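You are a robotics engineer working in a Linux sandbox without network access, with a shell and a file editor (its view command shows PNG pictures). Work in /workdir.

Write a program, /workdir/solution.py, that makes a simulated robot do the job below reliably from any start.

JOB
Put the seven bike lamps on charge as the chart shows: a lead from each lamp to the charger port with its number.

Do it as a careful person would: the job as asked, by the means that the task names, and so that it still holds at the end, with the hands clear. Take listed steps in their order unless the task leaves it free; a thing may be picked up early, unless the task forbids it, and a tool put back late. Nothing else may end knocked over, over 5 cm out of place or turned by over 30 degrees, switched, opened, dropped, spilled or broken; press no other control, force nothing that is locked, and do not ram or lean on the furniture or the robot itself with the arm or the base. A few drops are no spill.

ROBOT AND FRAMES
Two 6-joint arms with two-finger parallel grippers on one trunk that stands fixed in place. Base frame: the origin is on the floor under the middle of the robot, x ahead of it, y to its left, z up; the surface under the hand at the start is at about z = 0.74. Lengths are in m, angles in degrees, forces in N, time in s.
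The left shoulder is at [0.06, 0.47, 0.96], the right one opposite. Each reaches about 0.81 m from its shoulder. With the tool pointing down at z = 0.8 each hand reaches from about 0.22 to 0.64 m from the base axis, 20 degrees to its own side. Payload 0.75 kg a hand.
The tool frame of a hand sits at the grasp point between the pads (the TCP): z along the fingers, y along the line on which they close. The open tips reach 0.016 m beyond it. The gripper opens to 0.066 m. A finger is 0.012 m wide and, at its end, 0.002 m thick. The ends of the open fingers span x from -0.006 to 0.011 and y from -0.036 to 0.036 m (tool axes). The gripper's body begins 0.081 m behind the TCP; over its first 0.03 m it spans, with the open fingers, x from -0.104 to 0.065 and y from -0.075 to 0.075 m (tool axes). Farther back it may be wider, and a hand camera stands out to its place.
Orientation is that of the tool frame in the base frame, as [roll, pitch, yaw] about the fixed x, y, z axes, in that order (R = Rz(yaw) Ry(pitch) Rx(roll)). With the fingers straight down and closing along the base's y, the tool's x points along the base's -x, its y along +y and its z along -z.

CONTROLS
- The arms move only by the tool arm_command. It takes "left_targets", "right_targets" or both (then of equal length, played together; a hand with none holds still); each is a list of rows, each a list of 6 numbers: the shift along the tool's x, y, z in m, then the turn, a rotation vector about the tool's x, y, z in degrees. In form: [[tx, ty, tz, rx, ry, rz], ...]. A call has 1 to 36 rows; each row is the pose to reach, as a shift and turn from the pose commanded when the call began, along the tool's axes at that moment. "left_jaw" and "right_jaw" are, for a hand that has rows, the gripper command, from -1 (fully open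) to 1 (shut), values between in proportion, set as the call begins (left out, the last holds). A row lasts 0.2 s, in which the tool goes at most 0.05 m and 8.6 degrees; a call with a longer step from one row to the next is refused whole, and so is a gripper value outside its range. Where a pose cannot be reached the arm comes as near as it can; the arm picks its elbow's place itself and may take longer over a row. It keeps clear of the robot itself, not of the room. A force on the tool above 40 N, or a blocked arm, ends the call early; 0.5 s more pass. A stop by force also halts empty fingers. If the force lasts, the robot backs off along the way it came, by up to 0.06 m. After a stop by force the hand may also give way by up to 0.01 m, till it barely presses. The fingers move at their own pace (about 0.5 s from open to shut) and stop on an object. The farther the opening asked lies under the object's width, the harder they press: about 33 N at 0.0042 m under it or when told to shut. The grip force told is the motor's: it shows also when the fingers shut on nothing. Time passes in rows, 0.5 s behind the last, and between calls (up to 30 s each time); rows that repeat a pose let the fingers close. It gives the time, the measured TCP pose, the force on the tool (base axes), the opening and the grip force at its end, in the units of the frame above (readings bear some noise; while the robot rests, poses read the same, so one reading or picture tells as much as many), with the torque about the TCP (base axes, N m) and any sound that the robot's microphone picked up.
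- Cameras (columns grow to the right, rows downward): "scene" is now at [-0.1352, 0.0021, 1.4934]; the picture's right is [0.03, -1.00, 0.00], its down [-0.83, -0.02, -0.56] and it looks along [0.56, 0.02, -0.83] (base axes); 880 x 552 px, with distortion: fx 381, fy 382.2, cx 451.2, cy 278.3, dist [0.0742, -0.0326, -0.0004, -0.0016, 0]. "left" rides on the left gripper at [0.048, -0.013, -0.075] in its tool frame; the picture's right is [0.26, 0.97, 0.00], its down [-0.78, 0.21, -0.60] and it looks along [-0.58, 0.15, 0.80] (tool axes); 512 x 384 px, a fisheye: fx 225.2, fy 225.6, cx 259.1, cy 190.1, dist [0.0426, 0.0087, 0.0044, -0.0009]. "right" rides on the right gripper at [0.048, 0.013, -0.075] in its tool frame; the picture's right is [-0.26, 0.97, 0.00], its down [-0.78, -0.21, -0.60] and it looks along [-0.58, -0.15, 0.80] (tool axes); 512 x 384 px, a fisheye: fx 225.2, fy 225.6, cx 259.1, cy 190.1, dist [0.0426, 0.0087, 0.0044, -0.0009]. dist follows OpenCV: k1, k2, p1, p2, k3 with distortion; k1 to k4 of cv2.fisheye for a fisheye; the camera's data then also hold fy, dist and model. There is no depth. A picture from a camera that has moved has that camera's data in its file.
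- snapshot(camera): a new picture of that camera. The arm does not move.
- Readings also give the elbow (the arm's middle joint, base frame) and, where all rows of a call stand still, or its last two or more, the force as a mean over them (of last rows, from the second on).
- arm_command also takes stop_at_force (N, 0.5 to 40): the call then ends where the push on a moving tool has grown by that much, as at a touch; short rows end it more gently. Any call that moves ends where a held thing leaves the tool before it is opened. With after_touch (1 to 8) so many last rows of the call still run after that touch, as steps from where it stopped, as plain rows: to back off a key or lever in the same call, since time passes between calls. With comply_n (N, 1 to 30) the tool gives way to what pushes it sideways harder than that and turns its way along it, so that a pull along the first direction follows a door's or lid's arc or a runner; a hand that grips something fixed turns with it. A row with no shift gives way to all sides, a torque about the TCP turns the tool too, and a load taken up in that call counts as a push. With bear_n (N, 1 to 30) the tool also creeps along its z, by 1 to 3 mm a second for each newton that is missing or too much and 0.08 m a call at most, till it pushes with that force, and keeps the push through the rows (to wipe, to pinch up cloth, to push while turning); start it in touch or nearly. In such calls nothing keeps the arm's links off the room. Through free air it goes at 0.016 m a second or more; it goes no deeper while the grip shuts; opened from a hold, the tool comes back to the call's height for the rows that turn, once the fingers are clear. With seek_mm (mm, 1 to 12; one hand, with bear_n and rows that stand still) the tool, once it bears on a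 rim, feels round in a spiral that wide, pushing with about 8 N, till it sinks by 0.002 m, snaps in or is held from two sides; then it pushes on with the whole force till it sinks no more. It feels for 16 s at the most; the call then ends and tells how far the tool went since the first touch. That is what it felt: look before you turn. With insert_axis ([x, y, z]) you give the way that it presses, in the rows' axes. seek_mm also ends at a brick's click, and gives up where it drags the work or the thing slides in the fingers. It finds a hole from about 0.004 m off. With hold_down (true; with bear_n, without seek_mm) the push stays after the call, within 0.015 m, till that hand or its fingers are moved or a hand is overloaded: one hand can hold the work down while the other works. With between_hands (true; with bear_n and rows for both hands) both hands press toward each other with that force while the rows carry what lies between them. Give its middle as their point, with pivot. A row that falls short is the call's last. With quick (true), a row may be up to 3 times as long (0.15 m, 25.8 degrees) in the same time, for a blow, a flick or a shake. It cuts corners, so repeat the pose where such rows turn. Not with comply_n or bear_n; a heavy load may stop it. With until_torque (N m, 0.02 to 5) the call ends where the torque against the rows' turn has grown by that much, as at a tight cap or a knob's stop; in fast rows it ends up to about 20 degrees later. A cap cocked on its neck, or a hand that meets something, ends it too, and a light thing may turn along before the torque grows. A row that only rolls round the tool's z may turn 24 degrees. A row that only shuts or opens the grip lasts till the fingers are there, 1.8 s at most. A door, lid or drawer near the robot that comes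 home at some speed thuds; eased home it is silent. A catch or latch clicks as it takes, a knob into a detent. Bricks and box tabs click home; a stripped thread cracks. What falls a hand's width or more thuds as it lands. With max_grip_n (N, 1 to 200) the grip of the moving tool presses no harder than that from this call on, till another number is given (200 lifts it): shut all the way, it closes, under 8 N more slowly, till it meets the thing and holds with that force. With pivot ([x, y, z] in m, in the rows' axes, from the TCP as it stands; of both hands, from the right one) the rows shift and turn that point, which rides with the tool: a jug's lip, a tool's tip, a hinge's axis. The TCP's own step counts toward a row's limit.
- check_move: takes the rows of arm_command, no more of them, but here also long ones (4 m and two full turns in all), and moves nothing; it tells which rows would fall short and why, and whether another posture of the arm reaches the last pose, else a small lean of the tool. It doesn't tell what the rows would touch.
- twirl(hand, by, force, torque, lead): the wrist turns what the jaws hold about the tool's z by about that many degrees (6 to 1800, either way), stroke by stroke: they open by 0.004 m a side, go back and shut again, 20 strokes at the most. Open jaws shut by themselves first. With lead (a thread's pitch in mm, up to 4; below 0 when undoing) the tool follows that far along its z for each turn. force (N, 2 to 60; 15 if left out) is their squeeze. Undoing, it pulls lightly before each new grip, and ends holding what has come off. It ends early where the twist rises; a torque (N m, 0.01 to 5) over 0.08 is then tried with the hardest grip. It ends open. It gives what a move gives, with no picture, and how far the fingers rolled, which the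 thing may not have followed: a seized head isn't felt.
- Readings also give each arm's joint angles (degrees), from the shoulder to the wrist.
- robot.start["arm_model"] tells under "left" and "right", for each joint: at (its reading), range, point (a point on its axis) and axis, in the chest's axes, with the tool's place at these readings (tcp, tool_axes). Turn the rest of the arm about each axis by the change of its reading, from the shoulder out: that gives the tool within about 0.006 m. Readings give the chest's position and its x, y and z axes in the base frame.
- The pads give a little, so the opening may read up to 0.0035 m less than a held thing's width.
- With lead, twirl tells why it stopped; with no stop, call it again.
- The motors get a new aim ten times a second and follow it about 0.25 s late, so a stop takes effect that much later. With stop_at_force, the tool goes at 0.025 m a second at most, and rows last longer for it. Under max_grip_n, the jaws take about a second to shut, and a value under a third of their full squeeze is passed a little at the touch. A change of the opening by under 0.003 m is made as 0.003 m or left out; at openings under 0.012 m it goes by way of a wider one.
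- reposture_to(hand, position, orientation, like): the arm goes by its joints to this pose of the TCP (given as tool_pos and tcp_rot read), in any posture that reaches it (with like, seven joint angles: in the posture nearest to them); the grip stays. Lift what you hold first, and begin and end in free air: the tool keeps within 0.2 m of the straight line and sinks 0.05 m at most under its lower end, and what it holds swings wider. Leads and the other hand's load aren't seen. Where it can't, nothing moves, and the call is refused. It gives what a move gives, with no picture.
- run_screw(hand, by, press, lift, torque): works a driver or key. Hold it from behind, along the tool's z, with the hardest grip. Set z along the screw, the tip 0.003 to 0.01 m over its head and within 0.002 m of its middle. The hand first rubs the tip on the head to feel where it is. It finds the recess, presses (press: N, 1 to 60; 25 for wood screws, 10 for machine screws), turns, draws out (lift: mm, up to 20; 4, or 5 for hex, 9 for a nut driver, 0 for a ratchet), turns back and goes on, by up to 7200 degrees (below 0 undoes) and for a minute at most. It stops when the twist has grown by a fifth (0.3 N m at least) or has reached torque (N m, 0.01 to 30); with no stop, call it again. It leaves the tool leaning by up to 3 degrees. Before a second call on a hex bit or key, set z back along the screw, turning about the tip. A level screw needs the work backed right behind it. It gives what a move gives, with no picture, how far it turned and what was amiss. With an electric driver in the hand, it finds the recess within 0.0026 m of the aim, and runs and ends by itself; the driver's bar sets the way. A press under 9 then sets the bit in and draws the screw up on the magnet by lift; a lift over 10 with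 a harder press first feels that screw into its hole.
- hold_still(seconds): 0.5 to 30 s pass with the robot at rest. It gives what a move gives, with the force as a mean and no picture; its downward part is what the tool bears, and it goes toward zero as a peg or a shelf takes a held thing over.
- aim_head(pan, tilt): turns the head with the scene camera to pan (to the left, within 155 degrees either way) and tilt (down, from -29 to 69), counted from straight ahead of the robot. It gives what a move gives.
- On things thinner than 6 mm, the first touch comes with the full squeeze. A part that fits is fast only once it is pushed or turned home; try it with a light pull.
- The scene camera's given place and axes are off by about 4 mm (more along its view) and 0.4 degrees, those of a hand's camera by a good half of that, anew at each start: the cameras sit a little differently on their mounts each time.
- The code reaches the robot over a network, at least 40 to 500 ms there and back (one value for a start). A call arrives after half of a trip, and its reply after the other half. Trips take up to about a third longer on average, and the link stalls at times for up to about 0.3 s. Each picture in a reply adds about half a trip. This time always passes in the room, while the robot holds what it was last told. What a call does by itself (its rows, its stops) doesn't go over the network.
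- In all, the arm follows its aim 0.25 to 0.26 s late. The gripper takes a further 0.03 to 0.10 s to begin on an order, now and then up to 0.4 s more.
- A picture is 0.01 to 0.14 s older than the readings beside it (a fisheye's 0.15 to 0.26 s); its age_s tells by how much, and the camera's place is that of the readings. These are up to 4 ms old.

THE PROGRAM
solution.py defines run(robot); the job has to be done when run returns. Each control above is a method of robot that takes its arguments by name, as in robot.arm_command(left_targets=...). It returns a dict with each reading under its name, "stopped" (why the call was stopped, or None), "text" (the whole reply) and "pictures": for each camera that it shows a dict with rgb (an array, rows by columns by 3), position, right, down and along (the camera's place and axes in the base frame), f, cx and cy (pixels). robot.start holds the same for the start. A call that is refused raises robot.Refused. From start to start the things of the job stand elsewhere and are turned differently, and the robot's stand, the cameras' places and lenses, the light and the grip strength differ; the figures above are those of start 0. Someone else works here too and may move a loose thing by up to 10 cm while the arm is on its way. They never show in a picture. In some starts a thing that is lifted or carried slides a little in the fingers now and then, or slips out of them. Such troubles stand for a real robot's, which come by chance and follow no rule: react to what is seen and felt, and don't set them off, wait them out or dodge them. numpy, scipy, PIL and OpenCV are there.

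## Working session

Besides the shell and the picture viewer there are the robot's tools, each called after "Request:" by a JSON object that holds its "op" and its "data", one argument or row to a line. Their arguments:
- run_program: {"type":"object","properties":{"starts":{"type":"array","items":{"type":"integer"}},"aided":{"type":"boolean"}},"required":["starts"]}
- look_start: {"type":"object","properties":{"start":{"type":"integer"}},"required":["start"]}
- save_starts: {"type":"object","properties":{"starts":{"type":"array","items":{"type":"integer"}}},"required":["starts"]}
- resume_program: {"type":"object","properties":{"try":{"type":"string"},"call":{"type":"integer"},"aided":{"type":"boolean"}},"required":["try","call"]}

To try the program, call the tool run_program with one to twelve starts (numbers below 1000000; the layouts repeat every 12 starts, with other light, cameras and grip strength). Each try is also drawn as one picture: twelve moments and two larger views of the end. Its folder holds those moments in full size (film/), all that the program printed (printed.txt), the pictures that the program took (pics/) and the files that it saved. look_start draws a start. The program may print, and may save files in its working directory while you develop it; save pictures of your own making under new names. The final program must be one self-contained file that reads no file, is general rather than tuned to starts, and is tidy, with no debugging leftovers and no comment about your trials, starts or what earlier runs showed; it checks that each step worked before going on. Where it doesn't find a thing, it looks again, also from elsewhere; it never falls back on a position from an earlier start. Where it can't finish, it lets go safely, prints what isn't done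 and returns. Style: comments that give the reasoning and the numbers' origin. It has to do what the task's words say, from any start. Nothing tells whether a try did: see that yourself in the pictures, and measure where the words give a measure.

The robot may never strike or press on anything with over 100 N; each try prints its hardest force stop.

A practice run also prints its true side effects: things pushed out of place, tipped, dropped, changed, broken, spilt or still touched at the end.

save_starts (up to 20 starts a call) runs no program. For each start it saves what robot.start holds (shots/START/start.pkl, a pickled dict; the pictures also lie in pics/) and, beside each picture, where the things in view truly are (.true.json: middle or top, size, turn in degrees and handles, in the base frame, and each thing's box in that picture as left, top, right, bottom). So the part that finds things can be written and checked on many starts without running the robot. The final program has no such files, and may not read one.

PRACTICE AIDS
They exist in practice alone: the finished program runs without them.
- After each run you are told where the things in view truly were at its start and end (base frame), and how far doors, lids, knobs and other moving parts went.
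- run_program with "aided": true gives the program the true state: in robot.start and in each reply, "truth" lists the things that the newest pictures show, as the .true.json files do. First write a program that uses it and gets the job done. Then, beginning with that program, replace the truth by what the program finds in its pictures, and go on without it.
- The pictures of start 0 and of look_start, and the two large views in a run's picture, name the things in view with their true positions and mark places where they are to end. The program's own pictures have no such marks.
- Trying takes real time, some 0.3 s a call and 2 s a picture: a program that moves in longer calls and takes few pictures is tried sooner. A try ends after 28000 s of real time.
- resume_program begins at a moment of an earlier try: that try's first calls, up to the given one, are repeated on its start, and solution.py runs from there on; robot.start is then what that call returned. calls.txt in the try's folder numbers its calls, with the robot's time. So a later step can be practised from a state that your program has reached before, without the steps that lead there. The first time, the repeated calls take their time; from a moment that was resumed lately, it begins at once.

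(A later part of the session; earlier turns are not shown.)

```bash
cd /workdir && wc -l src/*.py && ls
```

```text
  129 src/1_geometry.py
   90 src/2_outlines.py
   97 src/3_station.py
  195 src/4_plugs.py
  112 src/5_model.py
  154 src/6_hand.py
   83 src/7_track.py
  798 src/8_job.py
 1658 total
__pycache__
ba.py
blob.py
build.sh
core.py
core018.py
core019.py
core022.py
data
det.py
dev.py
devlib.py
ds.py
dump.py
ed.py
exp.py
exp2.py
exp3.py
exp4.py
exp5.py
exp6.py
f2.py
f3.py
f4.py
f5.py
feat.py
films.py
fin.py
fitarm.py
fuzz.py
hv.py
hv2.py
lay.py
lay12.py
lib.py
mont.py
noh.py
pics
plan.py
raw.py
runs
scenes.py
seq.py
shots
show.py
sm.py
solution.py
src
src_012
src_014
src_015
src_018
src_019
src_022
st.py
start0
summ.py
sv.py
t1.py
t10.py
t11.py
t2.py
t3.py
t4.py
t5.py
t6.py
t7.py
t8.py
t9.py
w1.py
w2.py
```

```bash
cd /workdir && cat src/8_job.py
```

```text
# ---------------------------------------------------------------- the job
class GiveUp(Exception):
    pass

HOIST = 0.46
SWINGS = (0, 35, -35, 70, -70)
PATIENCE = 2800
Grip = collections.namedtuple('Grip', 'toe opening lean backward')

def grip_pose(p, heading, grip):
    """The tool's pose with the fingers' heels level with the underside of a plug whose middle is over `p`."""
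    R = attitude(wrap(heading + 180 * grip.backward), grip.lean)
    toe = p + heading_vector(heading) * grip.toe
    return np.r_[(toe - R @ TOE)[:2], p[2] - (R @ HEEL)[2]], R

def tip_of(plug, held):
    return held[0] + held[1] @ plug.kind.tip

def on_table(place):
    return np.array([place[0], place[1], TABLE])

def cheapest(spots, otherwise, *further):
    """The best of (cost, place) `spots` when the `further` costs of a place are added, which are slow to reckon."""
    best = np.inf, otherwise
    for cost, place in sorted(spots, key=lambda spot: spot[0]):
        for more in further:
            cost += more(place) if cost < best[0] else 0
        if cost < best[0]:
            best = cost, place
    log('spot', '%.1f' % best[0], best[1] * [1e3, 1e3, 1])  #DEV
    return best[1]

def landing(plug, place):
    """For a hoisted lead laid down with this plug at `place`: where its other plug comes to lie, and the tool's place as that touches down."""
    aside = -1 if plug.kind in (BLACK_WIDE, WHITE_WIDE) else 1
    return place * [1, 1, 0] + [-0.035, 0.06 * aside, 0], np.array([place[0] + 0.035, place[1] + 0.085 * aside, TABLE + HOIST])

class Job:
    def __init__(self, robot):
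        self.robot = robot
        self.hands = left, right = Hand(robot, 'left'), Hand(robot, 'right')
        self.leads, self.ports = [], None
        X, Y = np.meshgrid(np.arange(0.2, 0.6, 2 * MM), np.arange(-0.5, 0.62, 2 * MM), indexing='ij')
        self.floor, self.busy = np.stack([X, Y, np.full_like(X, TABLE + 2 * MM)], -1), np.full(X.shape, 0.08, np.float32)

    # ---- looking
    def plugs(self):
        return [plug for lead in self.leads for plug in lead]

    def seated(self):
        return [plug for plug in self.plugs() if plug.seated]

    def loose_leads(self):
        return [lead for lead in self.leads if not any(plug.seated for plug in lead)]

    def crossing(self, lead):
        """The other loose leads that lie across this one, over it or under it."""
        return [other for other in self.loose_leads() if lead[0] not in other and overlap([plug.place for plug in lead], other)]

    def seat(self, socket):
        """The pose of a plug's middle when it is home."""
        return self.station.world(MARKS[socket] - [BODY / 2 + 0.5 * MM, 0, 0]), self.station.R

    def use(self, hand):
        for other in self.hands:
            if other is not hand:
                other.park()
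        return hand

    def look(self, hand, skip=(), least=1):
        return hand.look(self.station, [plug.socket for plug in self.seated()] + list(skip), least)

    def find_station(self):
        for hand in self.hands:
            hand.park()
        for tilt in (None, 48, 62):
            if tilt:
                self.robot.aim_head(pan=0, tilt=tilt)
            self.station, score = find_station(Camera(self.robot.snapshot(camera='scene')['pictures']['scene']))
            log('station', self.station.origin * 1000, self.station.heading, score)  #DEV
            if score > 6:
                self.numbers = Numbers(self.station)
                return
        raise GiveUp('the charger and the lamps were not found')

    def calibrate(self, hand):
        """Learn this arm's errors from close views of the charger's and the lamps' marks."""
        self.use(hand)
        hand.model.see_fingers(Camera(self.robot.start['pictures'][hand.side]), self.robot.start[hand.side + '_finger_gap'])
        views = [(-0.05, 0.11, 0.115, -10, 40), (-0.055, 0.02, 0.085, -10, 42), (-0.03, 0.25, 0.13, 0, 12), (-0.07, 0.07, 0.12, -15, 38)]
        marks = 0
        for number, (x, y, z, heading, lean) in enumerate(views + views):
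            hand.move((self.station.world([x, hand.sign * y, z]), attitude(self.station.heading + hand.sign * heading, lean)), gap=OPEN)
            self.numbers.see(self.look(hand, least=2 if marks else 9))
            marks += len(hand.marks)
            log('calibrate', hand.side, len(hand.marks))  #DEV
            if number >= 2 and marks >= 28:
                return
        raise GiveUp(f'the {hand.side} hand could not make out the charger')

    def from_above(self, x, y, height):
        """A picture with the table's point (x, y) in the band that the fingers leave open."""
        def views(hand):
            for lean, aside in itertools.product((0, 6, 12, 18), np.arange(0, 0.3, 0.03)):
                R = attitude(-15 * hand.sign, lean)
                eye = np.array([x - (height + 0.075) * np.tan(np.radians(6.5 + lean)), y + hand.sign * aside, TABLE + height + 0.075])
                pose = eye - R @ hand.model.mount_p, R
                yield hand.strain(*pose) + lean / 10 + aside / 0.04 + 2.5 * hand.parked, hand, pose
        _, hand, pose = min((view for hand in self.hands for view in views(hand)), key=lambda view: view[0])
        self.use(hand).move(pose, gap=OPEN)
        return self.look(hand)

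    def look_down(self, x, y, height=0.19):
        """A picture from above, and the loose plugs in it."""
        camera = self.from_above(x, y, height)
        self.numbers.see(camera)
        near = np.linalg.norm((self.floor - camera.p)[..., :2], axis=-1) < height + 0.075
        self.busy = np.where(near & (camera.sample(self.floor, camera.clear) > 0.99), camera.sample(self.floor, clutter(camera)), self.busy)
        free = copy.copy(camera)
        for plug in self.seated():
            free.clear = free.clear * (1 - cover(camera, plug.kind.solids[:1], *self.seat(plug.socket), 1))
        found = find_plugs(free, self.station)
        log('view', '%.3f %.3f' % (x, y), ' '.join('%s(%.0f,%.0f,%.0f)%.2f' % (k.name[0] + k.name[-1], p[0] * 1e3, p[1] * 1e3, p[2], c) for k, p, c in found if c > 0.6))  #DEV
        return free, found

    def sweep(self):
        """Viewpoints that between them show all of the table in front of the station."""
        x, y = self.station.origin[:2]
        return [(x - back, y + side * aside, height) for back, height, asides in ((0.15, 0.19, (0.07, 0.21, 0.35)), (0.07, 0.13, (0.05, 0.15, 0.25, 0.35)), (0.24, 0.19, (0.1, 0.3)))
                for side in (1, -1) for aside in asides]

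    def survey(self):
        found = []
        for hand, asides in zip(self.hands[::-1], ((-0.29, -0.19, -0.06), (0.33, 0.21, 0.07))):
            self.calibrate(hand)
            for aside in asides:
                found += self.look_down(*self.station.world([-0.085, aside, 0])[:2])[1]
        for view in self.sweep():
            if pair_up(distinct(found))[1]:
                break
            found += self.look_down(*view)[1]
        self.leads = pair_up(distinct(found))[0]
        for height in (0.15, 0.19):
            for lamp in self.numbers.read()[1]:
                self.look_down(*self.station.world(LAMPS[lamp] - [0.06, 0, 0])[:2], height)
        self.ports, doubtful = self.numbers.read()
        log('ports', self.ports + 1, 'leads', [(a.kind.name, a.place[:2] * 1000, b.place[:2] * 1000) for a, b in self.leads])  #DEV
        if doubtful:
            raise GiveUp("the lamps' numbers could not be read")

    def locate(self, plug, everywhere=False):
        """Find a plug afresh, with all those of its kind that it could be taken for. Gives whether it was found."""
        loose = [other for other in self.plugs() if not other.seated]
        x, y = min(plug.place[0], self.station.origin[0] - 0.06), plug.place[1]
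        views = [(x, y, 0.19), (x - 0.07, y, 0.19), (x, y + 0.09, 0.14), (x, y - 0.09, 0.14)]
        if everywhere:
            views += sorted(self.sweep(), key=lambda view: np.hypot(view[0] - x, view[1] - y))
        found, cameras = [], []
        for number, view in enumerate(views):
            camera, more = self.look_down(*view)
            if plug.adrift and plug.kind.on_edge:
                more += [sighting(camera, plug.kind, one.place, True) for one in distinct(more) if one.kind.white == plug.kind.white]
            found, cameras = found + more, cameras + [camera]
            matched = identify(loose, found, cameras)
            now = matched[plug].place if plug in matched else plug.place
            wanted = [other for other in loose if other.kind is plug.kind and min(distance(other.place, now), distance(other.place, plug.place)) < 0.17]
            if distance(now, plug.place) > 0.12 and not all(other in matched for other in wanted):
                del matched[plug]
            credits = {other: matched[other].credit if other in matched else 0 for other in wanted}
            if min(credits.values()) > (0.68 if number < 1 else 0.6) or (number >= 3 and credits[plug] > 0.55):
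                break
        for other, (_, place, credit) in matched.items():
            if other is plug or (credit > (0.55 if other in wanted else 0.68) and (in_view(cameras, other) or apart(place, other.place) < 0.12)):
                if apart(place, other.place) > 0.006: log('   moved', other.kind.name, other.place * [1e3, 1e3, 1], place * [1e3, 1e3, 1], '%.2f' % credit)  #DEV
                other.place, other.adrift = place, 0.04 if other.adrift and credit < 0.68 else 0
        if plug not in matched: log('   NOT FOUND', plug.kind.name, plug.place * [1e3, 1e3, 1])  #DEV
        return plug in matched

    # ---- taking hold
    def blocked(self, p, R, opening):
        """Whether the gripper, coming down to this pose, would meet the station or a plug that is in it."""
        corners = [np.vstack([a, (a[:, None] + a[None]).reshape(-1, 3) / 2]) for a in finger_solids(opening)]
        x, y, z = self.station.local(p + np.vstack(corners + [CASING]) @ R.T).T
        hit = (x > -3 * MM) & (z < 0.085)
        for plug in self.seated():
            hit |= (x > -0.042) & (np.abs(y - MARKS[plug.socket, 1]) < 0.011) & (z < MARKS[plug.socket, 2] + 0.008)
        return hit.any()

    def holding(self, socket, lean):
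        """About the tool's pose when it holds a plug home in this socket."""
        p, _ = self.seat(socket)
        return grip_pose(p - 5 * MM * UP, self.station.heading, Grip(7 * MM, 0, lean, False))

    def hand_for(self, socket):
        return min(self.hands, key=lambda hand: min(hand.strain(*self.holding(socket, lean)) for lean in (14, 20, 26)))

    def lean_for(self, hand, kind, place, socket):
        """The cost and the lean of the best grip that serves both to take a plug from `place` and to put it in."""
        def cost(lean):
            opening = kind.width + 9 * MM
            p, R = grip_pose(on_table(place), place[2], Grip(5 * MM, opening, lean, False))
            total = ((lean - 16) / 9) ** 2 + 0.6 * hand.strain(p, R) + hand.strain(*self.holding(socket, lean))
            return total if np.isinf(total) or not self.blocked(p, R, opening) else np.inf
        return min((cost(lean), lean) for lean in range(12, 29, 2))

    def hover(self, hand, plug, grip):
        """Look at a plug from just over it. Gives the picture, or None if the plug is no longer there."""
        p, R = grip_pose(on_table(plug.place), plug.place[2], grip)
        back = R[:, 0] * [1, 1, 0]
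        self.use(hand).move((p + 0.085 * UP + 0.025 * back, R), (p + 0.03 * UP + 0.004 * back, R), gap=plug.kind.width + 14 * MM)
        camera = self.look(hand)
        place, match = max((fit_lying(camera, plug.kind, plug.place, (s * MM, s * MM, 2 * s), 9) for s in (1.5, 3.5)), key=lambda fit: fit[1])
        x = np.r_[place, 0, 0]
        if match < 0.65:
            tilted, better = fit_resting(camera, plug.kind, plug.place)
            x, match = (tilted, better) if better > max(match + 0.08, 0.62) else (x, match)
        log('hover', hand.side, plug.kind.name, grip, 'match %.2f' % match, (x[:3] - plug.place) * [1e3, 1e3, 1], 'at', x[:3] * [1e3, 1e3, 1], x[3:], hand.marks)  #DEV
        if match > 0.5:
            plug.place, plug.pitch = x[:3], x[3]
            return camera
        self.refute(plug)
        self.rise(hand)

    def refute(self, plug):
        """The plug is not where it seemed to be: it may be anywhere now, and what looks like it there counts for less."""
        plug.refuted.append(plug.place)
        plug.adrift = 0.1

    def clearest(self, camera, plug, grips):
        """Of `grips` (best first) the one whose fingers come down clear of cables, and how much is still in their way."""
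        p, R = lying(plug.kind, plug.place)
        others = clutter(camera) * (1 - cover(camera, plug.kind.solids + [plug.kind.nose, drum((-29, 5), (-42, 9))], p, R, 3))
        def in_the_way(grip):
            along = grip.toe + np.arange(-1, 15) * MM * (1 if grip.backward else -1)
            across = np.arange(2 * MM, grip.opening / 2 + 3.5 * MM, MM)
            spots = np.array(list(itertools.product(along, np.r_[across, -across], (2 * MM, 6 * MM)))) - [0, 0, plug.kind.height / 2]
            if self.blocked(*grip_pose(on_table(plug.place), plug.place[2], grip), grip.opening):
                return np.inf
            return camera.sample((p + spots @ R.T)[None], others).sum() / 2
        amounts = np.array([in_the_way(grip) for grip in grips])
        best = np.argmin(np.maximum(amounts, 3) + 0.4 * np.arange(len(grips)))
        log('   clear', amounts, grips[best])  #DEV
        return grips[best], amounts[best]

    def take(self, hand, plug, grip):
        """Grip a plug. Gives its pose in tool axes, or None, with the hand raised again, if the fingers missed it."""
        kind = plug.kind
        p, R = grip_pose(on_table(plug.place), plug.place[2], grip)
        for aside in (0, 8 * MM, 16 * MM):
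            opening, down = min(grip.opening + 2 * aside, OPEN), p + aside * np.sign(R[0, 1]) * R[:, 1]
            hand.move((down + 0.014 * UP, R), gap=opening, step=0.01)
            hand.move((down - 3 * MM * UP, R), step=0.005, free=False)
            if not (hand.fell_short and p[0] < 0.3):
                break
        hand.grip(0.0)
        hand.snapped = plug.snapped = False
        (at, axes), gap = hand.pose(), hand.gap()
        log('take', 'off', R.T @ (at - p) * 1000, 'dz %.1f' % ((at - p)[2] * 1000), 'gap %.1f' % (gap * 1000))  #DEV
        mistaken = MATE[kind].fits(gap) and grip.toe > -BODY / 2
        if mistaken or not 1.5 * MM < gap < kind.width + 3.5 * MM:
            for _ in range(3 if mistaken else 1):
                self.refute(plug)
            self.let_go(hand, opening)
            return None
        height = (at + axes @ HEEL)[2] - TABLE
        middle = resting(kind, [*plug.place, plug.pitch, 0])[0]
        held = axes.T @ (middle - at + UP * (height if height < 2 * MM else 0)) * [1, 0, 1]
        lean = np.degrees(np.arctan2(axes[2, 0], axes[2, 2])) % 360 - 180
        plug.partner.adrift = plug.adrift = 0.1
< truncated lines 270-511 >
... self.route(hand, plug, standoff) + [standoff]):
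            return False
        ways = [(False, 1.2 if plug.kind is ROUND else 1.7, 0.5), (True, 2.3, 0.3), (False, 0.7, 1.2), (True, 1.5, -0.6)]
        for seek, aside, up in [ways[k] for k in (1, 0, 3, 2)] if plug.kind is ROUND else ways:
            held = self.offer(hand, plug, held, np.array([-2, hand.sign * aside, up]) * MM)
            if held is None:
                return False
            t0 = hand.reply['time']  #DEV
            miss = self.miss(hand.bear(inward, 14, seek_mm=3) if seek else hand.bear(inward, 6, rows=9), plug, held)
            log('  SEEK' if seek else '  PROBE', 'snap' if hand.snapped else 'no', miss * 1000, '%.1fs' % (hand.reply['time'] - t0))  #DEV
            if not hand.snapped and abs(miss[1]) < 1.5 * MM and (miss[0] < -2.3 * MM or plug.kind is not ROUND and abs(miss[2]) < 1.9 * MM):
                held = self.sight(hand, plug, held) if seek else held
                if held is None:
                    return False
                self.push_home(hand, plug, held)
            if hand.snapped:
                return True
            held = self.sight(hand, plug, held)
            if held is None:
                return False
            if self.sticks(hand, plug, held):
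                return True
            self.withdraw(hand, plug, held)
        return False

    def sitting(self, camera, plug):
        """How far the plug's farther corner stands out of its socket, or None if the picture does not show its outline there."""
        def pose(x):
            R = self.station.R @ turn('y', x[3]) @ turn('z', x[4])
            return self.station.world(MARKS[plug.socket] + [0, x[1] * MM, x[2] * MM]) - R[:, 0] * (BODY / 2 + x[0] * MM), R
        fits = [fit_plug(camera, plug.kind, pose, [out, 0, 0, -1, yaw], [1.8, 1, 0.3, 1.5, 2.5], 10) for out, yaw in ((1, 0), (4.5, 0), (3.5, 9), (3.5, -9))]
        x, match = max(fits, key=lambda fit: fit[1] - 0.004 * abs(fit[0][4]))
        log('  sitting', plug.kind.name, plug.socket, 'match %.2f' % match, x)  #DEV
        return x[0] * MM + 0.015 * np.radians(max(abs(x[4]) - 2, 0)) if match > 0.5 else None

    def empty(self, camera, socket):
        """Whether the picture shows the socket's bare mouth."""
        marks = dark_marks(camera, self.station, 0.006)
        near = np.linalg.norm(marks[:, :2] - camera.project(self.station.world(MARKS[socket])), axis=1) < 4
        return bool((near & (marks[:, 2] > 0.7 * MARK_SIZE[socket, 0])).any())

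    def release(self, hand, plug):
        """Let go of a plug that is in its socket and lift the fingers straight off it."""
        hand.grip(plug.kind.width + 7 * MM)
        p, R = hand.pose()
        hand.move((p + 0.02 * UP - 0.002 * self.station.inward, R), (p + 0.04 * UP, R), step=0.012)
        plug.place = np.r_[self.seat(plug.socket)[0][:2], self.station.heading]
        plug.snapped |= hand.snapped

    def finish(self, hand, plug, grip):
        """From just over a plug left in its socket: see that it is home, else grip it afresh, free of any cant, and push."""
        lower = 0
        for pushes in range(4):
            camera = self.look(hand, skip=[plug.socket])
            out = self.sitting(camera, plug)
            if out is None and self.empty(camera, plug.socket):
                break
            if out is None:
                plug.seated = plug.snapped and (hand.snapped or pushes > 0)
            else:
                plug.seated = out < (2.5 if hand.snapped else 1.8 if plug.snapped else 1 if pushes else -np.inf) * MM
            if plug.seated:
                break
            middle = self.seat(plug.socket)[0] - (4 * MM if out is None else min(out, plug.kind.tongue)) * self.station.inward
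            p, R = grip_pose(middle - UP * (plug.kind.height / 2 + lower), self.station.heading, grip)
            hand.snapped = False
            hand.move((p + 0.014 * UP, R), step=0.01)
            hand.move((p, R), step=0.004, free=False)
            hand.grip(0.0)
            p, R = hand.pose()
            held = R.T @ (middle - lower * UP - p) * [1, 0, 1], R.T @ self.station.R
            log('  regrip gap %.1f' % (hand.gap() * 1000), held[0] * 1000)  #DEV
            if hand.gap() < plug.kind.height - 2 * MM:
                lower += 6 * MM
            elif not hand.snapped:
                if pushes < 3 and not lower:
                    self.push_home(hand, plug, held)
                if lower or pushes == 3 or not (hand.snapped or self.sticks(hand, plug, held)):
                    self.withdraw(hand, plug, held)
                    self.back_out(hand, plug, grip)
                    return
            self.release(hand, plug)
            if lower > (0 if out is None else 12 * MM):
                break
        self.rise(hand)

    def revisit(self, plug):
        hand = self.use(self.hand_for(plug.socket))
        lean = min((14, 20, 26), key=lambda lean: hand.strain(*self.holding(plug.socket, lean)))
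        p, R = self.holding(plug.socket, lean)
        hand.move((p + 0.09 * UP, R), (p + 0.04 * UP, R), gap=plug.kind.width + 7 * MM)
        hand.snapped = False
        self.finish(hand, plug, Grip(7 * MM, plug.kind.width + 7 * MM, lean, False))

    def back_out(self, hand, plug, grip):
        plug.snapped, plug.adrift = False, 0.1
        plug.place = np.r_[hand.pose()[0][:2], self.station.heading]
        self.lay_down(hand, plug, grip)

    def find(self, plug):
        """Gives the plug if it is found, else its loose other end, by which it can be drawn out from where it hides."""
        if self.locate(plug, everywhere=plug.partner.seated):
            return plug
        plug.adrift = 0.2
        if not plug.partner.seated and self.locate(plug.partner, everywhere=True):
            return plug.partner
        raise GiveUp(f'a {plug.kind.name} plug was not found again')

    def late(self):
        return max(hand.reply['time'] for hand in self.hands) > PATIENCE

    def span(self, lead):
        return [self.seat(plug.socket)[0][1] for plug in lead]

    def make_room(self, lead):
        """Move aside the loose leads that this one would come to lie on."""
        face = self.station.origin[0]
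        for other in sorted(self.loose_leads(), key=lambda other: -other[0].kind.white - other[0].place[1]):
            waits = other[0].kind.white and not lead[0].kind.white
            span = [y for black in self.leads if not black[0].kind.white for y in self.span(black)] if waits else self.span(lead)
            if other is lead or max(covered(point, span, face) for point in strands([plug.place for plug in other], 0.08)) < 0.008:
                continue
            y = np.mean([plug.place[1] for plug in other])
            stray = waits and y > min(span) + 0.08
            wish = max(span) + 0.125 if stray else max(span) + 0.06 if y > np.mean(span) else min(span) - 0.06
            log('ROOM', other[0].kind.name, 'stray' if stray else '', wish, [plug.place * [1e3, 1e3, 1] for plug in other])  #DEV
            for _ in range(3):
                self.find(other[0])
                if self.shift(other, wish):
                    break

    def lay_ready(self, lead):
        """Lay a loose lead out afresh if it may lie under another, or where its plugs cannot be taken for their sockets."""
        for _ in range(3 if lead in self.loose_leads() else 0):
            hidden = self.find(lead[0]) is not lead[0]
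            beneath = any(other[0].layer >= lead[0].layer for other in self.crossing(lead))
            awkward = max(self.lean_for(self.hand_for(plug.socket), plug.kind, plug.place, plug.socket)[0] for plug in lead) > 12
            log('ready?', lead[0].kind.name, [plug.place * [1e3, 1e3, 1] for plug in lead], hidden, beneath, awkward)  #DEV
            if not (hidden or beneath or awkward):
                return
            self.shift(lead)

    def connect(self, plug):
        kind, hand = plug.kind, self.hand_for(plug.socket)
        plug.refuted, patience = [], plug.topples + 3
        for attempt in range(8):
            log('== connect', kind.name, 'socket', plug.socket, 'attempt', attempt, 't', max(h.reply['time'] for h in self.hands), 'real', dev.real())  #DEV
            if dev.real() > LIMIT: raise dev.Stop()  #DEV
            if self.late():
                raise GiveUp('it has taken too long')
            if plug.topples > patience:
                break
            if any(hand.popped for hand in self.hands):
                self.check()
            ends = [plug] if plug.partner.seated else [plug, plug.partner]
            found = self.find(plug)
            cost, lean = self.lean_for(hand, kind, plug.place, plug.socket)
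            log('lean', cost, lean)  #DEV
            if cost > 12 or found is not plug:
                self.shift(ends)
                continue
            toe = 8 * MM - 0.025 * np.tan(np.radians(max(19 - lean, 0)))
            grips = [Grip(toe - back * MM, kind.width + more * MM, lean, False) for back in (0, 3, 6) for more in (14, 9, 5)]
            camera = self.hover(hand, plug, grips[0])
            if camera is None:
                continue
            grip, in_the_way = self.clearest(camera, plug, grips)
            if in_the_way > 15 and (attempt % 3 < 2 or np.isinf(in_the_way)):
                self.shift(ends)
                continue
            held = self.take(hand, plug, grip)
            if held is None:
                plug.misses += 1
                if plug.misses % 2 == 0:
                    self.shift(ends)
            elif not kind.fits(hand.gap()):
                if plug.partner.seated or attempt % 2:
                    self.lay_down(hand, plug, grip)
                else:
                    self.let_go(hand, grip.opening)
                    self.shift([plug.partner])
            elif self.insert(hand, plug, held):
                self.release(hand, plug)
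                self.finish(hand, plug, grip)
            else:
                may_stick = hand.gap() < kind.width - 4 * MM and self.miss(hand.pose(), plug, held)[0] < 0.04
                self.back_out(hand, plug, grip)
                if may_stick:
                    self.revisit(plug)
            if plug.seated:
                self.robot.snapshot(camera='scene')  #DEV
                return
        raise GiveUp(f'a {kind.name} plug would not go in')

    def check(self):
        """Look over all the plugs that were put in, and go back to any that does not plainly sit home."""
        log('CHECK')  #DEV
        for hand in self.hands:
            hand.popped = False
        due = sorted(self.seated(), key=lambda plug: plug.place[1])
        doubtful = []
        while due:
            x, y = due[0].place[:2]
            camera = self.from_above(x - 0.02, y + 0.033, 0.13)
            while due and due[0].place[1] < y + 0.07:
                plug = due.pop(0)
                out = self.sitting(camera, plug)
                if out is None or out > 2.2 * MM:
                    doubtful.append(plug)
        for plug in doubtful:
            log('DOUBTFUL', plug.kind.name, plug.socket)  #DEV
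            plug.seated, plug.adrift = False, 0.1
            self.revisit(plug)

    def next_lead(self, tried):
        """Share the lamps out among the leads not yet begun, and give the lead to take now: black ones first."""
        begun = [lead for lead in self.leads if any(plug.seated for plug in lead)]
        queue = list(begun)
        for white, lamps in ((False, range(4)), (True, range(4, 7))):
            spans = {lamp: (self.seat(self.ports[lamp])[0][1], self.seat(7 + lamp)[0][1]) for lamp in lamps if all(end.socket != 7 + lamp for _, end in begun)}
            for lead, lamp in plan([lead for lead in self.leads if lead not in begun and lead[0].kind.white == white], spans, self.station.origin[0]):
                lead[0].socket, lead[1].socket = self.ports[lamp], 7 + lamp
                queue.append(lead)
        log('plan', [(lead[0].kind.name[0], round(float(lead[0].place[1]), 2), int(lead[0].socket) + 1) for lead in queue[len(begun):]])  #DEV
        return next((lead for lead in queue if lead not in tried and not all(plug.seated for plug in lead)), None)

    def in_order(self, lead):
        """The loose ends of a lead in the order to put them in."""
        def cost(plug):
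            aside = self.seat(plug.socket)[0][1] - plug.partner.place[1]
            crosses = aside * (MARKS[plug.socket, 1] - MARKS[plug.partner.socket, 1]) < 0
            return max(0.09 - abs(aside), 0) / 0.03 + max(abs(aside) - 0.26, 0) / 0.05 + 20 * (crosses and plug.kind.white) + 0.3 * (plug is lead[1])
        return sorted((plug for plug in lead if not plug.seated), key=cost)

    def attempt(self, step, *things):
        """A step that fails is put off: after the other plugs have been moved it often goes well."""
        try:
            step(*things)
        except GiveUp as reason:
            print('Put off:', reason)
            log('PUT OFF', reason)  #DEV

    def work(self):
        self.find_station()
        self.survey()
        for _ in range(4):
            tried = []
            for lead in iter(lambda: self.next_lead(tried), None):
                tried.append(lead)
                if not self.late():
                    self.attempt(self.make_room, lead)
                    self.attempt(self.lay_ready, lead)
                for plug in self.in_order(lead):
                    self.attempt(self.connect, plug)
            self.check()
            if len(self.seated()) == 14 or self.late():
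                return

    def leave(self):
        """Put down whatever a hand still holds, and draw both hands clear."""
        for hand in self.hands:
            if hand.shut:
                p, R = hand.pose()
                clear = np.array([min(p[0], self.station.origin[0] - 0.07), p[1], p[2]])
                if not hand.snapped:
                    hand.move((clear, R), (np.r_[clear[:2], TABLE + 0.018], R), step=0.01, free=False)
                self.let_go(hand, min(hand.gap() + 8 * MM, OPEN))
            hand.park()

    def report(self):
        done = {lead[0].socket + 1 for lead in self.leads if all(plug.seated for plug in lead)}
        left = [str(number) for number in range(1, 8) if number not in done]
        print(f'Not done: lamp {", ".join(left)} not on charge.' if left else 'All seven lamps are on charge.')

def run(robot):
    robot = dev.begin(robot)  #DEV
    job = Job(robot)
    try:
        job.work()
    except dev.Stop: print('time cap')  #DEV
    except Exception as reason:
        print('Stopped:', reason)
        import traceback; log(traceback.format_exc()); print(traceback.format_exc()[-600:])  #DEV
    job.leave()
    job.report()
    print('sim', int(max(h.reply['time'] for h in job.hands)), VAR, 'real', dev.real())  #DEV
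    log('END', len(job.seated()), 'sim', int(max(h.reply['time'] for h in job.hands)), 'real', dev.real())  #DEV
    robot.snapshot(camera='scene')  #DEV
```

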